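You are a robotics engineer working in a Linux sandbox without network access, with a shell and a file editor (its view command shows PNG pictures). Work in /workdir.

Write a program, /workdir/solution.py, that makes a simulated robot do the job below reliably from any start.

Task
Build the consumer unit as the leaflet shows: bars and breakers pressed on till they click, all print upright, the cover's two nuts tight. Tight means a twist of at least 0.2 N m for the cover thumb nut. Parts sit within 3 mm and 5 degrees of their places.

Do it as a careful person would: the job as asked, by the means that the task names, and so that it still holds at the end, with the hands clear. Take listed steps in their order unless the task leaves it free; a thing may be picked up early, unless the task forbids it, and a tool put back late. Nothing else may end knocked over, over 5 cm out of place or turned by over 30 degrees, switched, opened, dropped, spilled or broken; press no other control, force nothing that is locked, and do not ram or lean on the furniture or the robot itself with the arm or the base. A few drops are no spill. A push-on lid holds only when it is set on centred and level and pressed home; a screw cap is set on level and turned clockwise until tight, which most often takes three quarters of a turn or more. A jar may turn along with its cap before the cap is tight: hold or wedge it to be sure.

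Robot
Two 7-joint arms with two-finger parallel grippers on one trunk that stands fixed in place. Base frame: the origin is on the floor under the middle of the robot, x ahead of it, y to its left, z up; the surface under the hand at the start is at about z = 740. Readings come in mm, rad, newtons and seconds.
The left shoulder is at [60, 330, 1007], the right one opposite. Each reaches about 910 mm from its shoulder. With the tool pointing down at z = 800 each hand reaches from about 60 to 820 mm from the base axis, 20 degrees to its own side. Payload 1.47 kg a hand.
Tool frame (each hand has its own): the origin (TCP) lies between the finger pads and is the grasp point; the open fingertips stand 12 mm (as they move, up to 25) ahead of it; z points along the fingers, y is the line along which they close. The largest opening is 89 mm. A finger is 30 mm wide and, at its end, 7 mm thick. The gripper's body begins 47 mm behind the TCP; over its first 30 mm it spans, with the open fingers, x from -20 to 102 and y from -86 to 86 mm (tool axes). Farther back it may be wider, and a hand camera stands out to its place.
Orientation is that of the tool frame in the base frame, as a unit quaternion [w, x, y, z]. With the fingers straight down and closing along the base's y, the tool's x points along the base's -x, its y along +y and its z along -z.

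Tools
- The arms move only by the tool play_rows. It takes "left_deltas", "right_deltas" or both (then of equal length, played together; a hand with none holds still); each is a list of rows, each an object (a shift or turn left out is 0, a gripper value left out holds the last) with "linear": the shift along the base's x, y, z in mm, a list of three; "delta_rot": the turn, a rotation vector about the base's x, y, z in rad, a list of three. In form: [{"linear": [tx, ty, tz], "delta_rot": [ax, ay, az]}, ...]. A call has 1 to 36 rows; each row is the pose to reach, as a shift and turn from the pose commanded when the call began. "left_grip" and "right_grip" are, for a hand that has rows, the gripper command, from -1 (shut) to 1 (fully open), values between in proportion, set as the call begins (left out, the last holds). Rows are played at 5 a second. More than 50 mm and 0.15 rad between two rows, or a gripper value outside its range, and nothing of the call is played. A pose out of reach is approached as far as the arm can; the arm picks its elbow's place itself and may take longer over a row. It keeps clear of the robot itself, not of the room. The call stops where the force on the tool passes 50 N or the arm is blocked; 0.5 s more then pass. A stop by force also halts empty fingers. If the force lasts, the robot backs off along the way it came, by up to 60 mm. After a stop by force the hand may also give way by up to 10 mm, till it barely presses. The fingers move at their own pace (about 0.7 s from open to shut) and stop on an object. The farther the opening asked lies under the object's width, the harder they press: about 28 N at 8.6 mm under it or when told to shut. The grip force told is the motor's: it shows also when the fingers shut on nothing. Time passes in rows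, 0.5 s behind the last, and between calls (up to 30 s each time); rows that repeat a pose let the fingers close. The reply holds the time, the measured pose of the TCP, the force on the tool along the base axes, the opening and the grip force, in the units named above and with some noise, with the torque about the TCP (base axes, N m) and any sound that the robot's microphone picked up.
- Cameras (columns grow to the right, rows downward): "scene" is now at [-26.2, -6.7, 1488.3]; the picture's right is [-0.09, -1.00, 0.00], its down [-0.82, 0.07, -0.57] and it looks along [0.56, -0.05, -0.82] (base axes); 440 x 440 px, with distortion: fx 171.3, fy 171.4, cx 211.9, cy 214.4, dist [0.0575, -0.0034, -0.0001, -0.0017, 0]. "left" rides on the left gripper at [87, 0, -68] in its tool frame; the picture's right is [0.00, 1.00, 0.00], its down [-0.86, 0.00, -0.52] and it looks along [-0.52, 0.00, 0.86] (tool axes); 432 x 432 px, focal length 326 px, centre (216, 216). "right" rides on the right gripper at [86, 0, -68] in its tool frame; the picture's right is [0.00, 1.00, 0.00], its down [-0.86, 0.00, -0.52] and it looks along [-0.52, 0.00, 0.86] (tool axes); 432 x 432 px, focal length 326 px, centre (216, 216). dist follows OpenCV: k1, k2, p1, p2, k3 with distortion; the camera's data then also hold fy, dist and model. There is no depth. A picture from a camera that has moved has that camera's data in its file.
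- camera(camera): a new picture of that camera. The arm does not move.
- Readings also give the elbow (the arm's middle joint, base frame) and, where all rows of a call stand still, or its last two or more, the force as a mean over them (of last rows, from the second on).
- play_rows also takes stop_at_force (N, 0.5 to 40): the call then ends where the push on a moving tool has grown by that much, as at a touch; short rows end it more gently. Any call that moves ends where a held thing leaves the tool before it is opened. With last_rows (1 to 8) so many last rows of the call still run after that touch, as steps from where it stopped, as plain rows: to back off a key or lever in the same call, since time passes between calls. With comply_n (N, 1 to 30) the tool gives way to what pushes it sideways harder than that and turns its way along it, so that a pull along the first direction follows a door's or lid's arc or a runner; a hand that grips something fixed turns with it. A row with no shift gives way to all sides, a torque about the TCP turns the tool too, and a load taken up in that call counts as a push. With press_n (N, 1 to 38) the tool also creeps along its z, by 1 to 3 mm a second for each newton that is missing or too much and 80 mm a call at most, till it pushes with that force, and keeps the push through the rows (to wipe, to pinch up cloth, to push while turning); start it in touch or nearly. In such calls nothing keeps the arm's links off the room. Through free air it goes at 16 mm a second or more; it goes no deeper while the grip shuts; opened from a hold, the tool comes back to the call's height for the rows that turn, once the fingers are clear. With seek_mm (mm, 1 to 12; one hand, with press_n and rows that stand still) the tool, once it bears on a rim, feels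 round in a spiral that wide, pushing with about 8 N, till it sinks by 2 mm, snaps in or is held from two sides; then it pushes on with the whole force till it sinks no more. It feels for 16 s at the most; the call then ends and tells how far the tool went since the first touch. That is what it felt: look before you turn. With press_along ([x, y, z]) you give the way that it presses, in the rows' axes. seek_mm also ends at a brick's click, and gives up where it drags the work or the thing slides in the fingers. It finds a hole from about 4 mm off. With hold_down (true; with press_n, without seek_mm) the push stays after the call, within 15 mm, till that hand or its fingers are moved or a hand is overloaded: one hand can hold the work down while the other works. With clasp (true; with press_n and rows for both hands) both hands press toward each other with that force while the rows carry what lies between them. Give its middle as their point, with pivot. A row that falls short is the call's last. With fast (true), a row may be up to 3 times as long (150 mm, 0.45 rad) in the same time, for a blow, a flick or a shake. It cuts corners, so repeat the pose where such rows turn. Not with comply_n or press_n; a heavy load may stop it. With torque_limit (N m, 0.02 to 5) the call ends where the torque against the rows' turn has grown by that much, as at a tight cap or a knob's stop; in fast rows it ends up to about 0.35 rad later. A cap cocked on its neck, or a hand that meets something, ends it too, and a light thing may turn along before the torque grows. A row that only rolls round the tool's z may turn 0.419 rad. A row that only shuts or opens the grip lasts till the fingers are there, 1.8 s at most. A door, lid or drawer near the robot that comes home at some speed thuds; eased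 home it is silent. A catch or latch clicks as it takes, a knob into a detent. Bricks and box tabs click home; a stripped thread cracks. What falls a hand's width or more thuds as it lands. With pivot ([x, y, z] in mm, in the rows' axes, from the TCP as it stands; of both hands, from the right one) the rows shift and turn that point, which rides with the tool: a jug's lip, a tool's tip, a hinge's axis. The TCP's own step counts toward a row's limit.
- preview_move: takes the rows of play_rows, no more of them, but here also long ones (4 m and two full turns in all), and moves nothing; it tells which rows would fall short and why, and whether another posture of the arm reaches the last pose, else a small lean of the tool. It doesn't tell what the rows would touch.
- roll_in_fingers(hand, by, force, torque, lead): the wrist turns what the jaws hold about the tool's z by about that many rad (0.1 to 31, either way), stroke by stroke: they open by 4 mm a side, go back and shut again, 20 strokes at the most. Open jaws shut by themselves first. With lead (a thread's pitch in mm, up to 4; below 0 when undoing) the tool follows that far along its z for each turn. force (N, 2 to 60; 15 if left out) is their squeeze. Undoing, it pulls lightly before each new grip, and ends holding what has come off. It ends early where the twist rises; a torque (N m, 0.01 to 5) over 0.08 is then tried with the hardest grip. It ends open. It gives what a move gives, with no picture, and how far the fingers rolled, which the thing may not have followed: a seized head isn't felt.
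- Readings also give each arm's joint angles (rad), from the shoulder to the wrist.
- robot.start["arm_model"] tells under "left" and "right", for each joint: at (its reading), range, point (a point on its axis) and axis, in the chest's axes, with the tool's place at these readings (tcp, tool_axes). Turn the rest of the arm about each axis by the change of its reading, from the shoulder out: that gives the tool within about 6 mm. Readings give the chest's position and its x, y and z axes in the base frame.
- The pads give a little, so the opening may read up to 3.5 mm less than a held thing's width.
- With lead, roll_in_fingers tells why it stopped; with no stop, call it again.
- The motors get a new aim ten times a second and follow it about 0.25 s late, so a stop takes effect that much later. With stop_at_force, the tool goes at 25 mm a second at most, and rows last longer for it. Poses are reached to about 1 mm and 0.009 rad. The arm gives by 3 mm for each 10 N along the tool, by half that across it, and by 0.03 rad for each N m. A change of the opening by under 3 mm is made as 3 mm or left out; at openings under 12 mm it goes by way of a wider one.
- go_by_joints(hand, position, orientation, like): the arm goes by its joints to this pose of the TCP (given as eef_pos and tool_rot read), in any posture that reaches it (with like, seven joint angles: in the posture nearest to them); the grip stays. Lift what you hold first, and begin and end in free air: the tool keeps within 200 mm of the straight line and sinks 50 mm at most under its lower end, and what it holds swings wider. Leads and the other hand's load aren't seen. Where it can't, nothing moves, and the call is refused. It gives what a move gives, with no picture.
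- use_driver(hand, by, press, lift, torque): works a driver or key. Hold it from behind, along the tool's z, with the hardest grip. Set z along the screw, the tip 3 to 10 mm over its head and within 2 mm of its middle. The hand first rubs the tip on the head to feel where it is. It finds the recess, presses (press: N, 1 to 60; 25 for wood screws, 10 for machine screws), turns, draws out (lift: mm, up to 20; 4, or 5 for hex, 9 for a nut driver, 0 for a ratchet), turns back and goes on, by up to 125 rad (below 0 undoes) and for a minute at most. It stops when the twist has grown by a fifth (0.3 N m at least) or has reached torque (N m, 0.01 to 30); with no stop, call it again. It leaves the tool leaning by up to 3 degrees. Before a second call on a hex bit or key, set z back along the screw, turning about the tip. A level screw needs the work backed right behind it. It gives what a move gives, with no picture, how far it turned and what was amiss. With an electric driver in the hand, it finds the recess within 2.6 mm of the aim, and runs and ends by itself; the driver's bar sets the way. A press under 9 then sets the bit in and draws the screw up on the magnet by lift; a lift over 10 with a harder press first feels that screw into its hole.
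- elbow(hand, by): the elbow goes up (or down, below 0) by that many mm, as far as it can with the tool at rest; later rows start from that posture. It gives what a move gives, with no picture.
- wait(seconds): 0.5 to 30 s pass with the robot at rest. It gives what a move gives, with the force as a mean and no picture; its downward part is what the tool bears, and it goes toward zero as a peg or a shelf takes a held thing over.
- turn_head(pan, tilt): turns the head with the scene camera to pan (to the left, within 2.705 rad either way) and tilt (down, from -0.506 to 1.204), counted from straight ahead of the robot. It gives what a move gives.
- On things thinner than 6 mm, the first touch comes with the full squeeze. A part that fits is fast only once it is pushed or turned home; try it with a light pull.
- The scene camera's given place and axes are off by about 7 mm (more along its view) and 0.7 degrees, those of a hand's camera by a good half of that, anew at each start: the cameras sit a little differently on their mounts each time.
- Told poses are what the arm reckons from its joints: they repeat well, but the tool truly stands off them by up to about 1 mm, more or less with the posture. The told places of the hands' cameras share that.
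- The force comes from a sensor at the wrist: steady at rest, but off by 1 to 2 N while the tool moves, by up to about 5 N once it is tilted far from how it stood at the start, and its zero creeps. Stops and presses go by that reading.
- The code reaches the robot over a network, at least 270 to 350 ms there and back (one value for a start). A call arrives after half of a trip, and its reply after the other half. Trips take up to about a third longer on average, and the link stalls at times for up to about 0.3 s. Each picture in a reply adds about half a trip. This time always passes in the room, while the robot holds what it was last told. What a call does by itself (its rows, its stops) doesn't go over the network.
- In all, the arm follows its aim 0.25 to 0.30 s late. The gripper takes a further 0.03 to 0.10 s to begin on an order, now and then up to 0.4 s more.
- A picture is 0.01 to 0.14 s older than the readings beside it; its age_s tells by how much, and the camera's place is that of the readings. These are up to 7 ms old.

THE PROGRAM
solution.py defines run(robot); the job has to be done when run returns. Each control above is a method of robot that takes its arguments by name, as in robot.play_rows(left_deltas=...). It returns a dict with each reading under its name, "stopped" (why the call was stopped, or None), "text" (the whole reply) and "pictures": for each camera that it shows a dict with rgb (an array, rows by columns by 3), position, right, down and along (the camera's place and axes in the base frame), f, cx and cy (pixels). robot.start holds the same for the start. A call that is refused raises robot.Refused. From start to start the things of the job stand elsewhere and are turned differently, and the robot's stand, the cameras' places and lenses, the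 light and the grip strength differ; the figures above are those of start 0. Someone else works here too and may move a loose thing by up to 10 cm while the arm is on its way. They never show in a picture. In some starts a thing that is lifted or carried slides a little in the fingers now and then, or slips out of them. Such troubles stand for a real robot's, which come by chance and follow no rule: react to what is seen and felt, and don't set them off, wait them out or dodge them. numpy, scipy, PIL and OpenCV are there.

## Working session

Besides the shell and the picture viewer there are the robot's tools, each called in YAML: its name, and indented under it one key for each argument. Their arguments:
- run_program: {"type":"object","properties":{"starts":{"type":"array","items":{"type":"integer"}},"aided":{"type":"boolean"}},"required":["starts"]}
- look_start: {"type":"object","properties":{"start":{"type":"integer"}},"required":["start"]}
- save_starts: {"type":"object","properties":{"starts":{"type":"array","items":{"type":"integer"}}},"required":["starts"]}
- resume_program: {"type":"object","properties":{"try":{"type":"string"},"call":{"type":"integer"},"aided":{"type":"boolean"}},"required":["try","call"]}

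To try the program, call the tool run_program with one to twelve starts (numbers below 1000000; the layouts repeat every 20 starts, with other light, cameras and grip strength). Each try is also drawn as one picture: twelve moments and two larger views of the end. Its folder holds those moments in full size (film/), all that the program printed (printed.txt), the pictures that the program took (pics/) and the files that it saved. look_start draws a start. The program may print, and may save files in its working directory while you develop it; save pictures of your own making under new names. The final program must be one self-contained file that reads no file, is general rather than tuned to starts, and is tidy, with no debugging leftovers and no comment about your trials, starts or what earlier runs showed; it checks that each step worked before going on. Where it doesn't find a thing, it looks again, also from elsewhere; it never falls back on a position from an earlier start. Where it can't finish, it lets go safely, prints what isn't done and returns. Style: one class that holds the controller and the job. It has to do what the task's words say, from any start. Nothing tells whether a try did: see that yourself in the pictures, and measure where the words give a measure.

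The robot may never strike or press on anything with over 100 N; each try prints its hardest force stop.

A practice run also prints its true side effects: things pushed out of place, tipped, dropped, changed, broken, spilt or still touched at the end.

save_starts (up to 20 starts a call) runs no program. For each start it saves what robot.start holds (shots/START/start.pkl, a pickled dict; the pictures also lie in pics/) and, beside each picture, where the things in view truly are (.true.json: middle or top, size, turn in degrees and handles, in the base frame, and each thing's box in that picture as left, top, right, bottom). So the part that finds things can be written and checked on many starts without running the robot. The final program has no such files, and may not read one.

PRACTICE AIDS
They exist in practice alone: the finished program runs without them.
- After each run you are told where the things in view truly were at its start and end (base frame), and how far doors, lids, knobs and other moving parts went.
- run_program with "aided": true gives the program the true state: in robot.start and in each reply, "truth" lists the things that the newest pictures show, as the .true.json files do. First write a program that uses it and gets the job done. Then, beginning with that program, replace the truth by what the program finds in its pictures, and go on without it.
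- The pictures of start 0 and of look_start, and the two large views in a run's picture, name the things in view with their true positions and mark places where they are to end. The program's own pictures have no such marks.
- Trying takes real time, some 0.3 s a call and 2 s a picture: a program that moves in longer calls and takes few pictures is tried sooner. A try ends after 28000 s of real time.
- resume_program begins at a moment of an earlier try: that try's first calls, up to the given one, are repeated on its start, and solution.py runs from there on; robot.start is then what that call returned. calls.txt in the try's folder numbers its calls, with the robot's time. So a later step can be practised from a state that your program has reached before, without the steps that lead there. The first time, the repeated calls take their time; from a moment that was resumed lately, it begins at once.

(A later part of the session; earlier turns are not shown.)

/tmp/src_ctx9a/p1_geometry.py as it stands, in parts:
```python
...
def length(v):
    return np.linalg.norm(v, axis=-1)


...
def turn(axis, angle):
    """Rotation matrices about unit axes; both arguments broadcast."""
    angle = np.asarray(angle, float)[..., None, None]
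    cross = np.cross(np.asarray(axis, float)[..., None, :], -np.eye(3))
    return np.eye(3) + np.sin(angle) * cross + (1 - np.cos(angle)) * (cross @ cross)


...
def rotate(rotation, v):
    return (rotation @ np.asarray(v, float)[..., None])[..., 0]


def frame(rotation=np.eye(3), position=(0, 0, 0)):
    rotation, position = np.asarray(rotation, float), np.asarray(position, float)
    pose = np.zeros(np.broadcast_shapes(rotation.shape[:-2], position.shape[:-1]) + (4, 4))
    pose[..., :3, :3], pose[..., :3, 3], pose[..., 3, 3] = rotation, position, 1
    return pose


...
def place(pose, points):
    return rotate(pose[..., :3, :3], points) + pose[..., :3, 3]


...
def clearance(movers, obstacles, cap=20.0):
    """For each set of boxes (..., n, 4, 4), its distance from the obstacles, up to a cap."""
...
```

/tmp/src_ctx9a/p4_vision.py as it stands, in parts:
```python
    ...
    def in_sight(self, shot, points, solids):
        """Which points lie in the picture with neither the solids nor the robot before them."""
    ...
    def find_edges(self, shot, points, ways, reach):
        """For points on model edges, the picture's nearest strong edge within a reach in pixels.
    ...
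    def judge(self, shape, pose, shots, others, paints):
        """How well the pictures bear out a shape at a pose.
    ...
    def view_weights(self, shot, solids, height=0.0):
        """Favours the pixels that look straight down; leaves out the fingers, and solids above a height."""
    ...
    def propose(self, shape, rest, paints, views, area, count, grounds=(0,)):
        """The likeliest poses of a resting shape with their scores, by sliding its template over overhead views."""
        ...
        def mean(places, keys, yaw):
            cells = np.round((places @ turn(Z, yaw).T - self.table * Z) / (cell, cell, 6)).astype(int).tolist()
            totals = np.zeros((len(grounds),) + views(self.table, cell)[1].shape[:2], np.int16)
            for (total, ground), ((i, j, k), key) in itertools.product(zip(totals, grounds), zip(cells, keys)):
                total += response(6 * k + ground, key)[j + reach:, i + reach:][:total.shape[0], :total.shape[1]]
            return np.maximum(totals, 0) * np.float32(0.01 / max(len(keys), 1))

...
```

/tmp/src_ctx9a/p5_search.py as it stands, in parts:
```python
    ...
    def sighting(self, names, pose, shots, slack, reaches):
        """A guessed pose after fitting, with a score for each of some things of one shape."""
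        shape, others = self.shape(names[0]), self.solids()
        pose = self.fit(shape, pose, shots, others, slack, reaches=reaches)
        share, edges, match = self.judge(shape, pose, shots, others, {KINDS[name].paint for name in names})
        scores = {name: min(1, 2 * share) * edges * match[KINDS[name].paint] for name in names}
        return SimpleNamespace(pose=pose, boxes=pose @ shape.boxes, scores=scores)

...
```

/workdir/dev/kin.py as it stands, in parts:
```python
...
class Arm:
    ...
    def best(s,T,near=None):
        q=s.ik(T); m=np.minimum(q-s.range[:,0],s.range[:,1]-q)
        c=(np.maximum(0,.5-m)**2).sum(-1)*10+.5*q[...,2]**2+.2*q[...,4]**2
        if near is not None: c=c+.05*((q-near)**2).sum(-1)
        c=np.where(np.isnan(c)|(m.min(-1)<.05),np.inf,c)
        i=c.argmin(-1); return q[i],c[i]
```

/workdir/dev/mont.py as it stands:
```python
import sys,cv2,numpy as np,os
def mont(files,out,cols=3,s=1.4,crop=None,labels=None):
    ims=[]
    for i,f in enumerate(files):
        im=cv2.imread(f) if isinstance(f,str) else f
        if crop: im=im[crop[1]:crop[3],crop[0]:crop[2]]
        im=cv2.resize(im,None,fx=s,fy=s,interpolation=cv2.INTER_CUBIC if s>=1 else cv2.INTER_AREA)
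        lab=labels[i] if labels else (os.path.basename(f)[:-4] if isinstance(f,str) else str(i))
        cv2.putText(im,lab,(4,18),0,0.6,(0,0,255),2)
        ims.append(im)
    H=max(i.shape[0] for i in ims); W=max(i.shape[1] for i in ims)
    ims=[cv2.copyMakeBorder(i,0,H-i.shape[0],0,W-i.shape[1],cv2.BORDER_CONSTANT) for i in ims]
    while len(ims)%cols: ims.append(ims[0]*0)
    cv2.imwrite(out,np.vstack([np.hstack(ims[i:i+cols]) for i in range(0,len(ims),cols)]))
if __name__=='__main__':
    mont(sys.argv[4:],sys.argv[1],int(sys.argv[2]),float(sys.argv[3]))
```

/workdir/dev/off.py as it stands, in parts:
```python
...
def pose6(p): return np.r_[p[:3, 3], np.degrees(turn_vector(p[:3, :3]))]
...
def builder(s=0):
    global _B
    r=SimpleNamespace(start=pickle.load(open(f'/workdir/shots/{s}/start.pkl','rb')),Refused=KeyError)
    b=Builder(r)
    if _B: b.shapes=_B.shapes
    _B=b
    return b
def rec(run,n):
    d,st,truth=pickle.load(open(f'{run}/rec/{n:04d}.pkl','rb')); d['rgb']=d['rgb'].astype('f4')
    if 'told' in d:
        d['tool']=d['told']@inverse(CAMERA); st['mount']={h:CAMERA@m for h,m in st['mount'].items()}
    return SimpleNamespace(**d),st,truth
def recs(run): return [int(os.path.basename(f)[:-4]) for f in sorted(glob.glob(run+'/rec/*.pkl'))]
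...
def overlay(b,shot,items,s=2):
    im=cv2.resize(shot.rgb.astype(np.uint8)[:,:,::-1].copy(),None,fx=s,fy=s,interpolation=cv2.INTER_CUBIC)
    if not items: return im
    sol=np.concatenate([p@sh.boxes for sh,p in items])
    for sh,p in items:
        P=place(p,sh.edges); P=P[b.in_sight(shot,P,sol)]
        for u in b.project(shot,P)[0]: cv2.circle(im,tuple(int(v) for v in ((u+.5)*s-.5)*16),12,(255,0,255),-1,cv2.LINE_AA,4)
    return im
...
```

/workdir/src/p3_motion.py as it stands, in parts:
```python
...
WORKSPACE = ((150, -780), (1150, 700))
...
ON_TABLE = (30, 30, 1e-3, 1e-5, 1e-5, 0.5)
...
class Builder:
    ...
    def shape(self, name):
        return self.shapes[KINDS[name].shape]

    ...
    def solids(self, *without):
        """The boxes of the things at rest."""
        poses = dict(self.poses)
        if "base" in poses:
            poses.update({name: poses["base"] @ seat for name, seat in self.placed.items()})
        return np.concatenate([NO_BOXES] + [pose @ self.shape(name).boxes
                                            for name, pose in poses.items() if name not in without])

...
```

View /workdir/runs/030_start150/film.png

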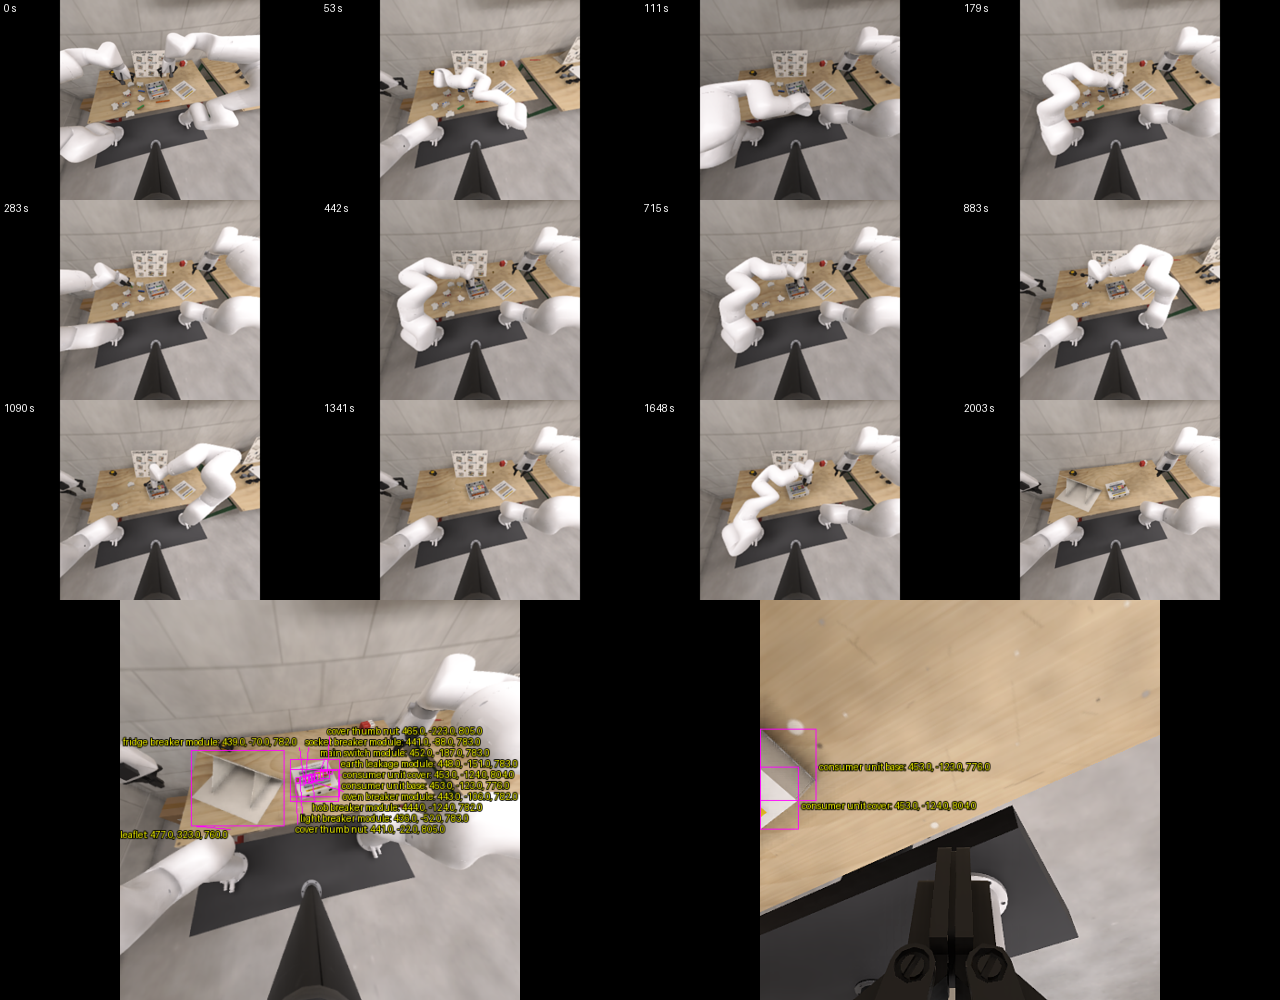

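```bash
cd /workdir; grep -n "==" runs/030_start150/log.txt | tail -8; tail -12 runs/030_start150/log.txt | cut -c1-260; cat dev/hooks.py | head -80
```

```text
924:== fasten @795 cover []
929:== pick @797 first nut []
943:== pass_on @809 right ['first nut']
963:== fasten @825 first nut []
1049:== pick @908 second nut []
1065:== pass_on @923 right ['second nut']
1086:== fasten @940 second nut []
1169:== withdraw @1020 []
  #1013 t1986 r play 6x [0. 0. 0.] [-0.    -0.    -0.042] pivot=[ 3.93 -9.19 -0.06] right_grip=-1.0 -> [436.4, -11.3, 828.1] F [-1.79, -2.01, -0.37] T [0.15, 0.09, 0.28] w 25.500  stops so far: 2, the hardest at 50 N
  #1014 t1988 r play 6x [0. 0. 0.] [-0.    -0.    -0.041] pivot=[ 3.55 -9.35 -0.07] right_grip=-1.0 -> [436.9, -11.4, 828.1] F [-2.29, 0.12, -0.15] T [0.15, 0.16, 0.24] w 25.500  stops so far: 2, the hardest at 50 N
  #1015 t1990 r play 6x [0. 0. 0.] [-0.    -0.    -0.042] pivot=[ 3.18 -9.48 -0.04] right_grip=-1.0 -> [437.4, -11.4, 828.1] F [-2.44, 0.13, -0.44] T [0.14, 0.12, 0.38] w 26.000  stops so far: 2, the hardest at 50 N
  #1016 t1992 r play 5x [0. 0. 0.] [-0.    -0.    -0.162] pivot=[ 2.8  -9.6  -0.03] right_grip=-0.29 -> [439.5, -10.7, 828.4] F [0.2, -0.7, -0.3] T [0.11, 0.04, -0.01] w 31.900  stops so far: 2, the hardest at 50 N
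  #1017 t1994 r play 2x [ 0.  0. 30.] [0. 0. 0.]  -> [439.4, -11.6, 858.2] F [0.1, -0.8, -0.4] T [0.12, 0.04, 0.0] w 31.900  stops so far: 2, the hardest at 50 N
  #1018 t1995 r play 1x [0. 0. 0.] [0. 0. 0.] right_grip=-1.0 -> [439.4, -10.9, 858.5] F [0.19, -0.64, -0.4] T [0.09, 0.05, -0.01] w 0.000  stops so far: 2, the hardest at 50 N
  #1019 t1998 r play 9x [ -0.1  -3.4 -24. ] [-0.006 -0.     0.017] stop_at_force=4 -> [439.5, -14.6, 837.3] F [-0.1, -0.6, 0.1] T [0.09, 0.05, -0.01] w 0.000  stops so far: 2, the hardest at 50 N | stopped in row 9 (right hand): the force on the tool changed b
  #1020 t1999 r play 3x [-0.1  3.  40.9] [ 0.003  0.    -0.011]  -> [439.6, -11.1, 878.7] F [0.0, -0.8, -0.5] T [0.13, 0.02, -0.01] w 0.000  stops so far: 2, the hardest at 50 N
DONE second nut t 1999.200
== withdraw @1020 []
  #1021 t2003 r go_b  -> [360.5, -470.1, 1038.7] F [0.1, -0.6, -0.3] T [0.1, 0.03, 0.0] w 0.000 [-0.468, -0.506, 0.023, 2.309, 0.014, 1.337, 0.051] stops so far: 2, the hardest at 50 N
END sim 2003 real 2839 cpu 81 calls 1021


# ================= development hooks (not part of the final program) =================
import os as _os, pickle as _pickle, time as _time, traceback as _tb, sys as _sys
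_LOG = None
def log(*a):
    global _LOG
    if _LOG is None: _LOG = open('log.txt', 'w', buffering=1)
    _LOG.write(' '.join(np.array2string(x, precision=2, suppress_small=True, max_line_width=250) if isinstance(x, np.ndarray) else ('%.3f' % x if isinstance(x, float) else str(x)) for x in a) + '\n')
def pose6(p): return np.r_[p[:3, 3], np.degrees(turn_vector(p[:3, :3]))]
class _Proxy:
    def __init__(s, robot):
        s._r = robot; s.start = robot.start; s.Refused = robot.Refused; s.n = 0; s.truth = None; s.t = 0
    def __getattr__(s, name):
        f = getattr(s._r, name)
        def g(**kw):
            s.n += 1
            try: r = f(**kw)
            except s.Refused as e:
                log('  #%d' % s.n, name, 'REFUSED', str(e)[:200]); raise
            if 'truth' in r: s.truth = r['truth']
            if name == 'wait' and kw['seconds'] == 0.5: s.t = r['time_s']
            elif name != 'camera':
                h = kw.get('hand') or ('left' if 'left_deltas' in kw else 'right')
                d = ''
                if name == 'play_rows':
                    rows = kw[h + '_deltas']; d = '%dx %s %s' % (len(rows), np.round(rows[-1]['linear'], 1), np.round(rows[-1]['delta_rot'], 3))
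                    d += ' ' + ' '.join('%s=%s' % (k, v if isinstance(v, bool) else np.round(v, 2)) for k, v in kw.items() if not k.endswith('_deltas'))
                ex = [l for l in r['text'].split('\n') if l and not l.startswith(('left_', 'right_', 'chest', 'head', 'time_s', 'left joints', 'right joints', 'truth'))]
                s.t = r['time_s']
                if 'like' in kw and abs(np.array(kw['like']) - r[h + '_joint angles']).max() > 0.45: log('TROUBLE posture', np.array(kw['like']))
                log('  #%d t%.0f' % (s.n, r['time_s']), h[0], name[:4], d, '->', r[h + '_eef_pos'], 'F', r.get(h + '_mean force') or r[h + '_force'], 'T', r[h + '_wrist_torque'], 'w', r[h + '_width'], r[h + '_joint angles'] if name != 'play_rows' else '', ' | '.join(ex)[:300])
            return r
        return g
def _wrap(name, after=None, before=None):
    f = getattr(Builder, name, None)
    if f is None: return
    def g(self, *a, **k):
        if before: before(self, *a, **k)
        t = _time.process_time()
        try: r = f(self, *a, **k)
        finally: pass
        if after: after(self, r, _time.process_time() - t, *a, **k)
        return r
    setattr(Builder, name, g)
def snapshot(self):
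    return {k: v for k, v in self.__dict__.items() if k not in ('robot', 'shapes', 'surveys')}
def _shot(self, shot, t, hand):
    _os.makedirs('rec', exist_ok=True)
    shot.n = self.robot.n
    d = dict(vars(shot)); d['rgb'] = d['rgb'].astype(np.uint8)
    st = snapshot(self); st['state'] = {k: v for k, v in st['state'].items() if k != 'pictures'}
    _pickle.dump((d, st, self.robot.truth), open('rec/%04d.pkl' % shot.n, 'wb'))
    log('  #%d shot' % shot.n, hand)
_wrap('shoot', _shot)
_wrap('calibrate', lambda s, r, t, *a: log('calibrated cpu', t, 'table', s.table, 'base', pose6(s.poses['base']), 'L', pose6(inverse(CAMERA)@s.mount['left']), s.gains['left'], 'R', pose6(inverse(CAMERA)@s.mount['right']), s.gains['right']))
_wrap('detect', lambda s, r, t, names, shots, *a, **k: log('detect cpu', t, [x.n for x in shots], 'missing', [n for n in names if n not in s.poses], {n: np.round(pose6(s.poses[n])[:3]).tolist() for n in names if n in s.poses}))
exec(open('/workdir/dev/hooks2.py').read())
def run(robot):
    p = _Proxy(robot); t = _time.time()
    try:
        dev_run(p)
    except Exception:
        log(_tb.format_exc()); print(_tb.format_exc()[-600:])
    log('END sim %.0f real %.0f cpu %.0f calls %d' % (p.t, _time.time() - t, _time.process_time(), p.n))
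```

```bash
cd /workdir/dev; cat > /tmp/leaf.py <<'E'
import sys; sys.path.insert(0,'/workdir/dev')
from off import *
run='/workdir/runs/'+sys.argv[1]
last=None
for n in recs(run):
    shot,st,truth=rec(run,n)
    l=[(t['centre'],t.get('yaw',t.get('turn')),t.get('tilt')) for t in truth or [] if 'leaflet' in t['name']]
    if l and l!=last: print(n,l, pose6(st['poses']['leaflet']) if 'leaflet' in st['poses'] else None); last=l
print(recs(run)[-3:])
E
python /tmp/leaf.py 030_start150
```

```text
4 [([786.0, -105.0, 873.0], -98.0, 0)] None
926 [([477.0, 323.0, 760.0], -124.0, 120)] [1023.9   311.24  739.48   -0.     -0.    -89.93]
[926, 930, 944]
```

```bash
cd /workdir; grep -n "detect cpu" runs/030_start150/log.txt | cut -c1-420; sed -n 1049,1072p runs/030_start150/log.txt | cut -c1-230; cd dev; cat off.py; cat > /tmp/leaf2.py <<'E'
import sys; sys.path.insert(0,'/workdir/dev')
from off import *
import glob
for run in sorted(glob.glob('/workdir/runs/02[5-9]_*')+glob.glob('/workdir/runs/030_*')):
    try: ns=recs(run)
    except Exception: continue
    if not ns: continue
    tr=None; last=None; bel=[]
    for n in ns[:24]+ns[24::12]+ns[-1:]:
        try: shot,st,truth=rec(run,n)
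        except Exception as e: continue
        l=[(t['centre'],t.get('yaw',t.get('turn')),t.get('tilt')) for t in truth or [] if 'leaflet' in t['name']]
        if l: tr=tr or l[0]; last=l[0]
        if st.get('calibrated',True) and n>50:
            p=pose6(st['poses']['leaflet'])[[0,1,5]].round().tolist() if 'leaflet' in st['poses'] else None
            if not bel or bel[-1]!=p: bel.append(p)
    print(run[14:],tr,bel,'' if last==tr else ('MOVED',last))
E
python /tmp/leaf2.py
```

```text
21:detect cpu 1.541 [4, 7, 10, 13, 17, 20, 23, 26] missing [] {'base': [449.0, -120.0, 740.0], 'leaflet': [1019.0, 312.0, 740.0]}
44:detect cpu 5.938 [4, 7, 10, 13, 17, 20, 23, 26] missing ['busbar'] {'leaflet': [1024.0, 311.0, 739.0], 'earth bar': [277.0, 99.0, 746.0], 'neutral bar': [485.0, 65.0, 746.0], 'main switch': [498.0, 244.0, 757.0], 'earth leakage module': [600.0, 65.0, 757.0], 'hob breaker': [187.0, 206.0, 748.0], 'oven breaker': [398.0, 63.0, 748.0], 'socket breaker': [325.0, 244.0, 739.0], 'fridge breaker': [323.0, 386.0, 748.0], 
60:detect cpu 0.236 [61, 64, 67] missing [] {'busbar': [292.0, -159.0, 739.0]}
224:detect cpu 0.204 [195, 198, 201] missing [] {'neutral bar': [547.0, 132.0, 746.0]}
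== pick @908 second nut []
    plan right w 26.400 lean 0.000 tip [0. 0. 7.] cpu 3.275
  #909 t1732 r play 1x [0. 0. 0.] [0. 0. 0.] right_grip=-0.05 -> [360.2, -470.2, 1039.8] F [-0.01, -0.54, -0.52] T [0.1, 0.01, -0.01] w 42.000  stops so far: 2, the hardest at 50 N
  #910 t1735 l go_b  -> [583.2, 196.0, 1024.5] F [1.1, 0.7, -0.5] T [-0.11, 0.16, 0.0] w 0.000 [0.251, 0.206, -0.009, 1.623, 0.017, 1.306, -0.236] stops so far: 2, the hardest at 50 N
  #911 t1737 l go_b  -> [360.4, 469.9, 1039.6] F [1.2, 0.7, -0.6] T [-0.09, 0.18, 0.0] w 0.000 [-0.473, -0.504, 0.028, 2.306, 0.016, 1.34, 0.051] stops so far: 2, the hardest at 50 N
  #912 t1740 r go_b  -> [714.0, -417.2, 847.6] F [0.0, -0.4, -0.5] T [0.07, 0.01, -0.01] w 42.000 [-0.108, 0.782, -0.037, 1.25, 0.028, 1.115, -0.147] stops so far: 2, the hardest at 50 N
  #914 shot right
  #915 t1742 r play 1x [-0.9 -0.  -8.2] [-0.    -0.004 -0.   ]  -> [713.5, -417.0, 841.0] F [0.0, -0.6, -0.5] T [0.1, 0.03, -0.01] w 42.000  stops so far: 2, the hardest at 50 N
  #916 t1746 r play 14x [ -0.5  -0.4 -68.9] [ 0.002  0.006 -0.   ] stop_at_force=7 -> [712.9, -417.4, 770.9] F [0.3, -0.4, -0.2] T [0.05, 0.07, -0.01] w 42.000  stops so far: 2, the hardest at 50 N
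  #917 t1747 r play 2x [ 0.1 -0.   1. ] [-0.    -0.003 -0.   ]  -> [713.1, -417.3, 772.3] F [0.3, -0.5, -0.4] T [0.09, 0.06, -0.01] w 42.000  stops so far: 2, the hardest at 50 N
  #918 t1749 r play 1x [0. 0. 0.] [0. 0. 0.] right_grip=-1.0 -> [713.1, -417.3, 772.1] F [0.25, -0.51, -0.32] T [0.09, 0.06, -0.01] w 26.800  stops so far: 2, the hardest at 50 N
  #920 shot right
    gripped off [-0.71  0.   -0.02  0.    0.11  0.  ] traced 34
  #921 t1755 r play 19x [ 0.  0. 92.] [0. 0. 0.] stop_at_force=9 -> [712.8, -417.7, 864.5] F [0.1, -0.6, -0.9] T [0.1, 0.03, -0.01] w 26.800  stops so far: 2, the hardest at 50 N
  #923 shot right
    track second nut edges 0.904
== pass_on @923 right ['second nut']
 -- seat right
  #924 t1760 r go_b  -> [440.9, -21.2, 879.9] F [0.1, -0.7, -0.9] T [0.11, 0.03, -0.02] w 26.800 [0.733, 0.173, -0.054, 2.094, 0.01, 0.876, -1.011] stops so far: 2, the hardest at 50 N
  #926 shot right
    track second nut edges 0.799
    measure base 1 score 0.709 share 0.542 moved [2.49 0.43 0.   0.   0.   0.26]
  #927 t1764 r play 2x [-0.2 -2.4  0.2] [ 0.001 -0.     0.007]  -> [440.3, -23.7, 880.2] F [0.1, -0.4, -0.8] T [0.07, 0.02, -0.02] w 26.800  stops so far: 2, the hardest at 50 N
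  #928 t1766 r play 7x [  0.4   0.1 -34.1] [ 0.001 -0.    -0.002] stop_at_force=7 -> [440.6, -23.3, 846.1] F [0.0, -0.6, -0.9] T [0.1, 0.01, -0.01] w 26.800  stops so far: 2, the hardest at 50 N
"""offline access to the program's code and to recorded runs"""
import os; os.environ['OMP_NUM_THREADS']=os.environ['OPENBLAS_NUM_THREADS']='1'
import sys,pickle,glob,time
sys.path.insert(0,'/workdir/dev')
from mont import mont
exec(compile(''.join(open(f).read() for f in sorted(glob.glob('/workdir/src/p*.py'))),'/workdir/solution.py','exec'))
np.set_printoptions(precision=2,suppress=True,linewidth=200)
def pose6(p): return np.r_[p[:3, 3], np.degrees(turn_vector(p[:3, :3]))]
log=lambda *a:None
_B=None
def builder(s=0):
    global _B
    r=SimpleNamespace(start=pickle.load(open(f'/workdir/shots/{s}/start.pkl','rb')),Refused=KeyError)
    b=Builder(r)
    if _B: b.shapes=_B.shapes
    _B=b
    return b
def rec(run,n):
    d,st,truth=pickle.load(open(f'{run}/rec/{n:04d}.pkl','rb')); d['rgb']=d['rgb'].astype('f4')
    if 'told' in d:
        d['tool']=d['told']@inverse(CAMERA); st['mount']={h:CAMERA@m for h,m in st['mount'].items()}
    return SimpleNamespace(**d),st,truth
def recs(run): return [int(os.path.basename(f)[:-4]) for f in sorted(glob.glob(run+'/rec/*.pkl'))]
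def rundir(s): return sorted(glob.glob(f'/workdir/runs/*_start{s}'))[-1]
def overlay(b,shot,items,s=2):
    im=cv2.resize(shot.rgb.astype(np.uint8)[:,:,::-1].copy(),None,fx=s,fy=s,interpolation=cv2.INTER_CUBIC)
    if not items: return im
    sol=np.concatenate([p@sh.boxes for sh,p in items])
    for sh,p in items:
        P=place(p,sh.edges); P=P[b.in_sight(shot,P,sol)]
        for u in b.project(shot,P)[0]: cv2.circle(im,tuple(int(v) for v in ((u+.5)*s-.5)*16),12,(255,0,255),-1,cv2.LINE_AA,4)
    return im
def items(b):
    it=[(b.shape(n),p) for n,p in b.poses.items()]
    return it+[(b.shape(v.name),b.tool(h)@v.pose) for h,v in b.held.items()]
025_start82 ([787.0, -47.0, 873.0], -98.0, 0) [[786.0, -53.0, -98.0]] 
025_start83 ([823.0, -117.0, 873.0], -97.0, 0) [[822.0, -116.0, -97.0]] 
025_start85 ([884.0, -118.0, 873.0], -94.0, 0) [[886.0, -118.0, -94.0]] 
025_start87 ([786.0, -62.0, 873.0], -92.0, 0) [[787.0, -61.0, -92.0]] 
025_start88 ([877.0, 9.0, 873.0], -98.0, 0) [[878.0, 10.0, -98.0]] 
025_start89 ([755.0, -78.0, 873.0], -89.0, 0) [[756.0, -78.0, -89.0]] 
025_start93 ([977.0, -210.0, 873.0], -90.0, 0) [[978.0, -212.0, -90.0]] 
025_start94 ([864.0, -99.0, 873.0], -90.0, 0) [[866.0, -98.0, -90.0]] 
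025_start96 ([789.0, -207.0, 873.0], -95.0, 0) [[788.0, -207.0, -95.0]] 
025_start97 ([838.0, -147.0, 873.0], -84.0, 0) [[838.0, -149.0, -84.0]] 
025_start98 ([831.0, -95.0, 873.0], -88.0, 0) [[832.0, -94.0, -88.0]] 
025_start99 ([813.0, 32.0, 873.0], -89.0, 0) [[813.0, 33.0, -89.0]] 
027_start113 ([977.0, -210.0, 873.0], -90.0, 0) [[978.0, -210.0, -90.0]] 
027_start66 ([819.0, 3.0, 873.0], -95.0, 0) [[820.0, 3.0, -95.0]] 
027_start87 ([786.0, -62.0, 873.0], -92.0, 0) [[786.0, -60.0, -92.0]] 
027_start93 ([977.0, -210.0, 873.0], -90.0, 0) [[978.0, -212.0, -90.0]] 
027_start99 ([813.0, 32.0, 873.0], -89.0, 0) [[813.0, 33.0, -89.0]] 
028_start120 ([834.0, -42.0, 873.0], -84.0, 0) [[834.0, -41.0, -83.0]] 
028_start121 ([799.0, -187.0, 873.0], -90.0, 0) [[800.0, -187.0, -90.0]] 
028_start122 ([787.0, -47.0, 873.0], -98.0, 0) [[786.0, -54.0, -98.0]] 
028_start124 ([782.0, -37.0, 873.0], -91.0, 0) [[781.0, -42.0, -91.0]] 
028_start125 ([884.0, -118.0, 873.0], -94.0, 0) [[886.0, -118.0, -94.0]] 
028_start126 ([819.0, 3.0, 873.0], -95.0, 0) [[820.0, 3.0, -95.0]] 
028_start128 ([877.0, 9.0, 873.0], -98.0, 0) [[877.0, 9.0, -98.0]] 
028_start130 ([786.0, -105.0, 873.0], -98.0, 0) [[786.0, -104.0, -98.0]] 
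029_start140 ([834.0, -42.0, 873.0], -84.0, 0) [[834.0, -41.0, -83.0]] 
029_start141 ([799.0, -187.0, 873.0], -90.0, 0) [[799.0, -187.0, -91.0]] 
029_start142 ([787.0, -47.0, 873.0], -98.0, 0) [[786.0, -53.0, -98.0]] 
029_start143 ([823.0, -117.0, 873.0], -97.0, 0) [[823.0, -117.0, -96.0]] 
029_start144 ([782.0, -37.0, 873.0], -91.0, 0) [[782.0, -41.0, -91.0]] 
029_start145 ([884.0, -118.0, 873.0], -94.0, 0) [[886.0, -117.0, -94.0]] 
030_start150 ([786.0, -105.0, 873.0], -98.0, 0) [[1024.0, 311.0, -90.0]] ('MOVED', ([477.0, 323.0, 760.0], -124.0, 120))
030_start151 ([823.0, -217.0, 873.0], -86.0, 0) [[824.0, -217.0, -86.0]] 
030_start152 ([823.0, -225.0, 873.0], -83.0, 0) [[823.0, -224.0, -84.0]] 
030_start153 ([977.0, -211.0, 873.0], -90.0, 0) [[979.0, -210.0, -90.0]] 
030_start154 ([864.0, -99.0, 873.0], -90.0, 0) [[865.0, -98.0, -89.0]] 
030_start155 ([823.0, 125.0, 873.0], -80.0, 0) [[826.0, 125.0, -80.0]] 
030_start156 ([789.0, -207.0, 873.0], -95.0, 0) [[789.0, -207.0, -95.0]] 
030_start157 ([838.0, -147.0, 873.0], -84.0, 0) [[839.0, -147.0, -84.0]] 
030_start158 ([831.0, -95.0, 873.0], -88.0, 0) [[832.0, -94.0, -88.0]] 
030_start159 ([813.0, 32.0, 873.0], -89.0, 0) [[814.0, 33.0, -89.0]] 
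030_start160 ([834.0, -42.0, 873.0], -84.0, 0) [[834.0, -39.0, -83.0]] 
030_start161 ([799.0, -187.0, 873.0], -90.0, 0) [[798.0, -188.0, -90.0]] 
```

```bash
cd /workdir/dev; cat > /tmp/leaf3.py <<'E'
import sys; sys.path.insert(0,'/workdir/dev')
from off import *
run='/workdir/runs/030_start150'
b=builder(); ns=recs(run)
shots=[rec(run,n)[0] for n in ns[:8]]
st=rec(run,61)[1]; b.__dict__.update(st)
sh=b.shape('leaflet'); false=b.poses.pop('leaflet'); true=frame(turn(Z,np.radians(-98)),(786,-105,b.table))
b.poses={'base':b.poses['base']}
for nm,p in (('false',false),('true',true)):
    s=b.sighting(['leaflet'],p,shots,ON_TABLE,(8,5,3,2)); print(nm,pose6(s.pose),s.scores,b.judge(sh,s.pose,shots,b.solids(),[None]))
area=np.array(WORKSPACE,float)
w=[b.view_weights(s,b.solids()) for s in shots]; views=functools.cache(functools.partial(b.overhead,shots,w,area))
for sc,p in b.propose(sh,np.eye(3),{None},views,area,8):
    s=b.sighting(['leaflet'],p,shots,ON_TABLE,(8,5,3,2)); print('%.3f'%sc,pose6(p)[[0,1,5]],pose6(s.pose)[[0,1,5]],s.scores)
ims=[overlay(b,s,[(sh,true),(sh,false)],1) for s in shots]
cv2.imwrite('/tmp/m.png',np.vstack([np.hstack(ims[:4]),np.hstack(ims[4:])]))
E
python /tmp/leaf3.py
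```

```text
false [1023.9   311.23  739.48   -0.     -0.    -89.93] {'leaflet': np.float64(0.7462650883702581)} (np.float64(0.4636363636363636), np.float64(0.9262077120433952), {None: np.float32(0.8689149)})
true [ 785.49 -104.95  739.48   -0.     -0.    -97.78] {'leaflet': np.float64(0.6259670883752179)} (np.float64(0.6363636363636364), np.float64(0.6450316675598433), {None: np.float32(0.97044396)})
0.505 [ 783.93 -102.58  -98.44] [ 785.49 -104.97  -97.78] {'leaflet': np.float64(0.6264553964069736)}
0.266 [ 441.56 -538.24  -63.71] [ 444.63 -541.54  -63.13] {'leaflet': np.float64(0.3312400892466679)}
0.238 [ 363.56 -376.24  -63.71] [ 361.3  -376.95  -63.18] {'leaflet': np.float64(0.26081162011253084)}
0.236 [801.93   5.42 -98.44] [801.2   10.36 -97.75] {'leaflet': np.float64(0.30677943834845245)}
0.215 [ 494.05 -375.4  -148.97] [ 495.62 -376.65 -148.28] {'leaflet': np.float64(0.06364335436606801)}
0.198 [1029.97  311.85  -92.13] [1023.9   311.24  -89.93] {'leaflet': np.float64(0.7464172997227805)}
0.183 [297.97 -72.15 -92.13] [297.33 -75.29 -92.6 ] {'leaflet': np.float64(0.06083538674785139)}
0.180 [ 297.97 -210.15  -92.13] [ 298.03 -214.49  -92.84] {'leaflet': np.float64(0.05888983896772907)}
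```

View /tmp/m.png

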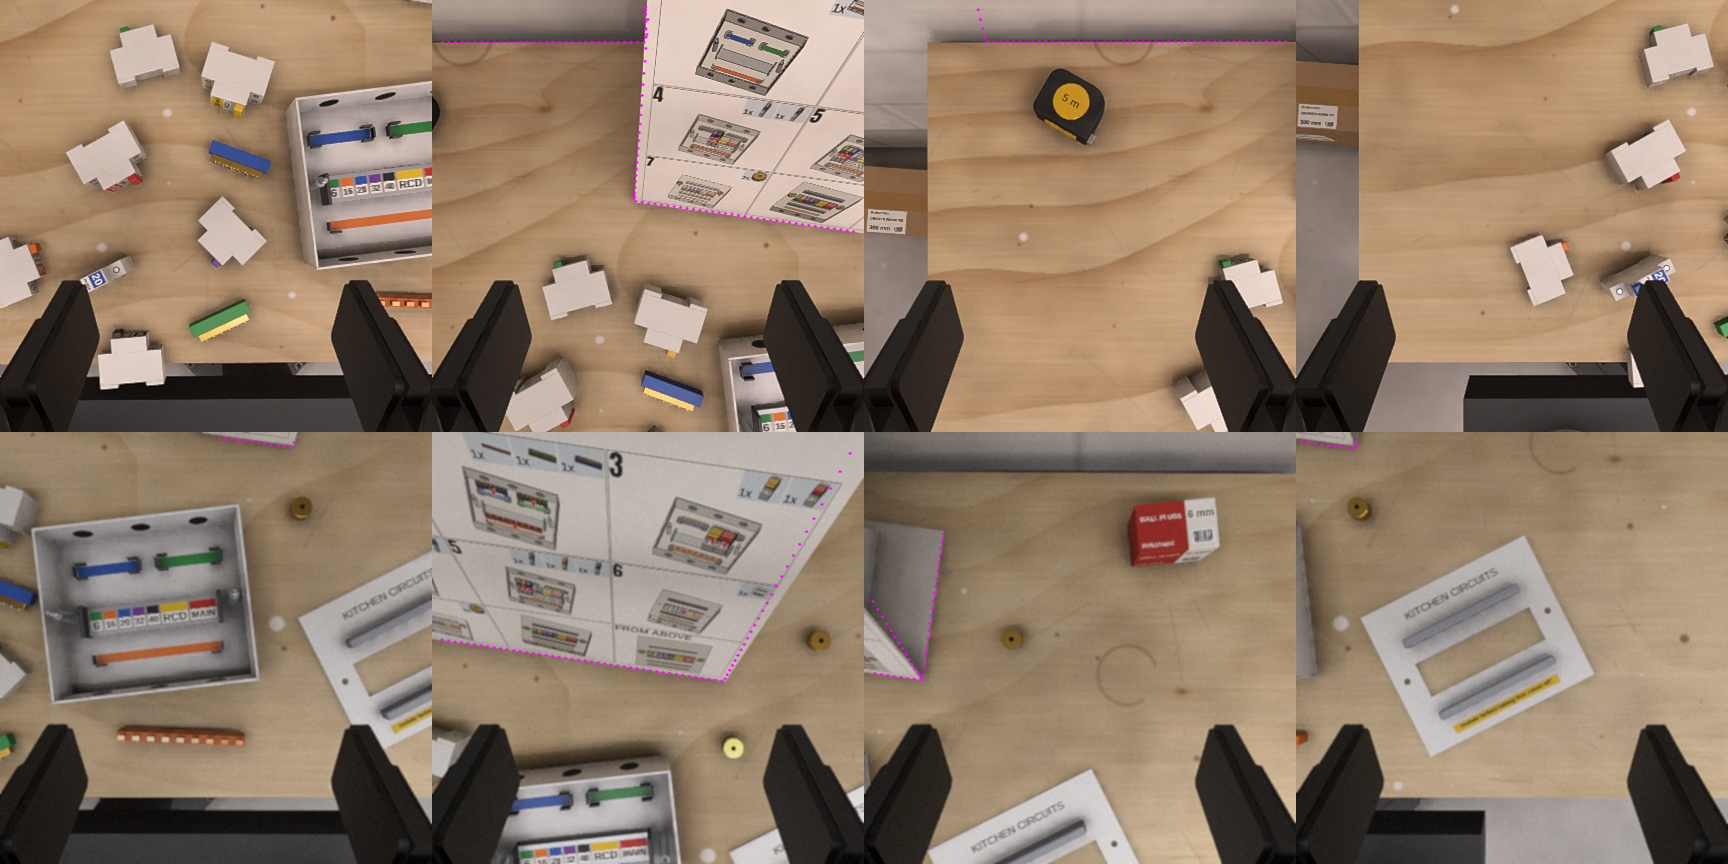

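```bash
cd /workdir/dev; cat > /tmp/leaf4.py <<'E'
import sys; sys.path.insert(0,'/workdir/dev')
from off import *
import glob
runs=sorted(glob.glob('/workdir/runs/02[5-9]_*')+glob.glob('/workdir/runs/030_*'))
runs=runs[int(sys.argv[1])::2]
for run in runs:
    ns=recs(run)
    if len(ns)<17: continue
    b=builder(); R=[rec(run,n) for n in ns[:8]]; shots=[r[0] for r in R]
    tr=[t for r in R for t in r[2] or [] if 'leaflet' in t['name']]
    if not tr: continue
    tr=np.array(tr[0]['centre'][:2]); out=[]
    for mode in ('raw','cal'):
        st=rec(run,ns[8] if mode=='raw' else ns[17])[1]; b.__dict__.update(st); b.poses={'base':b.poses['base']}
        sh=b.shape('leaflet'); area=np.array(WORKSPACE,float)
        w=[b.view_weights(s,b.solids()) for s in shots]; views=functools.cache(functools.partial(b.overhead,shots,w,area))
        rows=[]
        for sc,p in b.propose(sh,np.eye(3),{None},views,area,6):
            s=b.sighting(['leaflet'],p,shots,ON_TABLE,(8,5,3,2))
            P,W=place(s.pose,sh.edges),rotate(s.pose[:3,:3],sh.edge_ways); best=np.zeros(len(P)); sol=np.concatenate([s.boxes,b.solids()]); anyseen=np.zeros(len(P),bool)
            for shot in shots:
                seen=b.in_sight(shot,P,sol)
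                if seen.sum()<8: continue
                _,o,c=b.find_edges(shot,P[seen],W[seen],2); anyseen|=seen
                best[seen]=np.maximum(best[seen],np.clip((c-0.03)/0.05,0,1)*np.exp(-0.5*(o/0.9)**2))
            m=b.judge(sh,s.pose,shots,b.solids(),[None])[2][None]
            ok=clearance(s.boxes,b.solids())>-2.5
            rows.append((length(s.pose[:2,3]-tr)<25,sc,s.scores['leaflet'],best.mean()*m,sc*s.scores['leaflet'],anyseen.mean(),ok))
        rows=np.array(rows,float); rows=rows[rows[:,-1]>0]
        t=rows[rows[:,0]>0,1:6].max(0,initial=0); f=rows[rows[:,0]==0,1:6].max(0,initial=0)
        out.append('%s prop %.2f/%.2f now %.2f/%.2f cover %.2f/%.2f prod %.2f/%.2f'%((mode,)+tuple(np.c_[t,f].ravel()[:8])))
    print(run[14:].replace('_start','/'),' | '.join(out),flush=True)
E
(python /tmp/leaf4.py 0 > /tmp/l0.txt &  python /tmp/leaf4.py 1 > /tmp/l1.txt; wait); sort /tmp/l0.txt /tmp/l1.txt
```

```text
025/82 raw prop 0.40/0.31 now 0.44/0.31 cover 0.44/0.25 prod 0.17/0.08 | cal prop 0.41/0.23 now 0.60/0.33 cover 0.49/0.27 prod 0.25/0.07
025/83 raw prop 0.50/0.23 now 0.50/0.31 cover 0.44/0.31 prod 0.25/0.07 | cal prop 0.53/0.24 now 0.75/0.34 cover 0.64/0.32 prod 0.40/0.08
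025/85 raw prop 0.56/0.24 now 0.67/0.39 cover 0.61/0.26 prod 0.37/0.09 | cal prop 0.56/0.23 now 0.77/0.41 cover 0.60/0.28 prod 0.43/0.09
025/87 raw prop 0.38/0.25 now 0.46/0.35 cover 0.47/0.24 prod 0.17/0.08 | cal prop 0.41/0.24 now 0.65/0.30 cover 0.61/0.23 prod 0.27/0.07
025/88 raw prop 0.56/0.27 now 0.72/0.36 cover 0.60/0.32 prod 0.40/0.08 | cal prop 0.58/0.28 now 0.73/0.42 cover 0.58/0.36 prod 0.42/0.12
025/89 raw prop 0.40/0.32 now 0.58/0.38 cover 0.51/0.31 prod 0.24/0.12 | cal prop 0.38/0.31 now 0.47/0.34 cover 0.48/0.30 prod 0.18/0.10
025/93 raw prop 0.38/0.29 now 0.73/0.36 cover 0.42/0.30 prod 0.28/0.10 | cal prop 0.36/0.29 now 0.77/0.48 cover 0.43/0.28 prod 0.27/0.11
025/94 raw prop 0.55/0.26 now 0.56/0.28 cover 0.38/0.24 prod 0.31/0.06 | cal prop 0.55/0.27 now 0.73/0.38 cover 0.53/0.26 prod 0.40/0.09
025/96 raw prop 0.41/0.28 now 0.54/0.36 cover 0.51/0.26 prod 0.22/0.08 | cal prop 0.48/0.30 now 0.68/0.35 cover 0.62/0.25 prod 0.33/0.08
025/97 raw prop 0.47/0.28 now 0.64/0.39 cover 0.55/0.27 prod 0.30/0.11 | cal prop 0.52/0.27 now 0.69/0.41 cover 0.60/0.26 prod 0.36/0.11
025/98 raw prop 0.52/0.27 now 0.57/0.27 cover 0.52/0.25 prod 0.30/0.06 | cal prop 0.55/0.28 now 0.79/0.33 cover 0.63/0.24 prod 0.43/0.08
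025/99 raw prop 0.56/0.27 now 0.61/0.38 cover 0.68/0.36 prod 0.35/0.10 | cal prop 0.56/0.27 now 0.69/0.41 cover 0.66/0.37 prod 0.39/0.10
027/113 raw prop 0.39/0.29 now 0.70/0.31 cover 0.44/0.30 prod 0.28/0.09 | cal prop 0.38/0.29 now 0.76/0.46 cover 0.44/0.33 prod 0.29/0.11
027/66 raw prop 0.57/0.26 now 0.54/0.38 cover 0.59/0.24 prod 0.31/0.10 | cal prop 0.59/0.29 now 0.77/0.44 cover 0.72/0.26 prod 0.45/0.13
027/87 raw prop 0.38/0.25 now 0.46/0.33 cover 0.47/0.23 prod 0.17/0.07 | cal prop 0.42/0.24 now 0.62/0.31 cover 0.59/0.23 prod 0.26/0.07
027/93 raw prop 0.38/0.29 now 0.76/0.37 cover 0.43/0.30 prod 0.29/0.11 | cal prop 0.36/0.29 now 0.72/0.44 cover 0.43/0.28 prod 0.26/0.10
027/99 raw prop 0.57/0.27 now 0.67/0.37 cover 0.68/0.36 prod 0.38/0.10 | cal prop 0.56/0.26 now 0.69/0.41 cover 0.68/0.37 prod 0.39/0.10
028/120 raw prop 0.38/0.21 now 0.51/0.27 cover 0.49/0.23 prod 0.20/0.06 | cal prop 0.38/0.23 now 0.61/0.29 cover 0.51/0.23 prod 0.23/0.07
028/121 raw prop 0.45/0.24 now 0.51/0.31 cover 0.53/0.23 prod 0.23/0.07 | cal prop 0.47/0.28 now 0.66/0.42 cover 0.60/0.34 prod 0.31/0.12
028/122 raw prop 0.40/0.33 now 0.43/0.39 cover 0.41/0.32 prod 0.17/0.13 | cal prop 0.40/0.23 now 0.55/0.31 cover 0.47/0.29 prod 0.22/0.07
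028/124 raw prop 0.41/0.22 now 0.54/0.26 cover 0.47/0.23 prod 0.22/0.06 | cal prop 0.40/0.24 now 0.58/0.28 cover 0.49/0.23 prod 0.23/0.07
028/125 raw prop 0.53/0.25 now 0.58/0.31 cover 0.50/0.24 prod 0.31/0.08 | cal prop 0.57/0.24 now 0.79/0.42 cover 0.59/0.28 prod 0.44/0.09
028/126 raw prop 0.46/0.29 now 0.41/0.36 cover 0.45/0.24 prod 0.19/0.10 | cal prop 0.57/0.29 now 0.73/0.43 cover 0.67/0.26 prod 0.42/0.12
028/128 raw prop 0.57/0.27 now 0.74/0.42 cover 0.59/0.36 prod 0.42/0.12 | cal prop 0.56/0.28 now 0.74/0.41 cover 0.60/0.35 prod 0.42/0.11
028/130 raw prop 0.51/0.26 now 0.51/0.35 cover 0.47/0.23 prod 0.26/0.09 | cal prop 0.52/0.26 now 0.66/0.34 cover 0.62/0.26 prod 0.34/0.09
029/140 raw prop 0.38/0.23 now 0.52/0.29 cover 0.53/0.22 prod 0.20/0.06 | cal prop 0.38/0.22 now 0.64/0.28 cover 0.54/0.21 prod 0.24/0.06
029/141 raw prop 0.48/0.26 now 0.55/0.34 cover 0.55/0.31 prod 0.26/0.09 | cal prop 0.49/0.29 now 0.65/0.37 cover 0.63/0.32 prod 0.32/0.11
029/142 raw prop 0.37/0.31 now 0.56/0.36 cover 0.59/0.32 prod 0.21/0.11 | cal prop 0.40/0.32 now 0.55/0.43 cover 0.47/0.29 prod 0.22/0.14
029/143 raw prop 0.54/0.25 now 0.59/0.34 cover 0.52/0.29 prod 0.32/0.09 | cal prop 0.53/0.25 now 0.75/0.38 cover 0.60/0.27 prod 0.40/0.08
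029/144 raw prop 0.42/0.25 now 0.59/0.27 cover 0.51/0.23 prod 0.24/0.06 | cal prop 0.40/0.23 now 0.60/0.28 cover 0.53/0.24 prod 0.24/0.06
029/145 raw prop 0.59/0.23 now 0.65/0.32 cover 0.53/0.24 prod 0.38/0.07 | cal prop 0.56/0.24 now 0.69/0.44 cover 0.51/0.24 prod 0.39/0.09
030/150 raw prop 0.50/0.27 now 0.70/0.71 cover 0.60/0.32 prod 0.35/0.14 | cal prop 0.51/0.27 now 0.63/0.75 cover 0.56/0.33 prod 0.32/0.15
030/151 raw prop 0.51/0.22 now 0.56/0.29 cover 0.62/0.25 prod 0.29/0.06 | cal prop 0.49/0.24 now 0.71/0.44 cover 0.64/0.28 prod 0.35/0.10
030/152 raw prop 0.50/0.25 now 0.65/0.36 cover 0.67/0.24 prod 0.33/0.08 | cal prop 0.49/0.24 now 0.73/0.43 cover 0.66/0.28 prod 0.36/0.09
030/153 raw prop 0.38/0.28 now 0.69/0.45 cover 0.41/0.29 prod 0.26/0.10 | cal prop 0.39/0.29 now 0.70/0.45 cover 0.42/0.28 prod 0.27/0.11
030/154 raw prop 0.49/0.25 now 0.48/0.34 cover 0.41/0.23 prod 0.24/0.08 | cal prop 0.55/0.26 now 0.77/0.35 cover 0.59/0.24 prod 0.43/0.08
030/155 raw prop 0.43/0.28 now 0.46/0.24 cover 0.41/0.26 prod 0.20/0.06 | cal prop 0.49/0.28 now 0.71/0.33 cover 0.65/0.28 prod 0.35/0.09
030/156 raw prop 0.44/0.28 now 0.50/0.32 cover 0.53/0.26 prod 0.22/0.08 | cal prop 0.48/0.29 now 0.68/0.38 cover 0.64/0.26 prod 0.33/0.08
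030/157 raw prop 0.49/0.28 now 0.62/0.33 cover 0.59/0.25 prod 0.31/0.09 | cal prop 0.50/0.29 now 0.70/0.37 cover 0.62/0.24 prod 0.35/0.11
030/158 raw prop 0.50/0.27 now 0.63/0.28 cover 0.50/0.24 prod 0.31/0.07 | cal prop 0.53/0.28 now 0.77/0.33 cover 0.60/0.25 prod 0.41/0.08
030/159 raw prop 0.62/0.27 now 0.62/0.37 cover 0.65/0.28 prod 0.38/0.09 | cal prop 0.60/0.28 now 0.75/0.42 cover 0.68/0.38 prod 0.45/0.10
030/160 raw prop 0.37/0.21 now 0.51/0.24 cover 0.54/0.19 prod 0.19/0.05 | cal prop 0.37/0.23 now 0.63/0.26 cover 0.53/0.21 prod 0.23/0.06
030/161 raw prop 0.45/0.25 now 0.66/0.39 cover 0.63/0.28 prod 0.30/0.09 | cal prop 0.47/0.27 now 0.61/0.36 cover 0.56/0.27 prod 0.29/0.10
```

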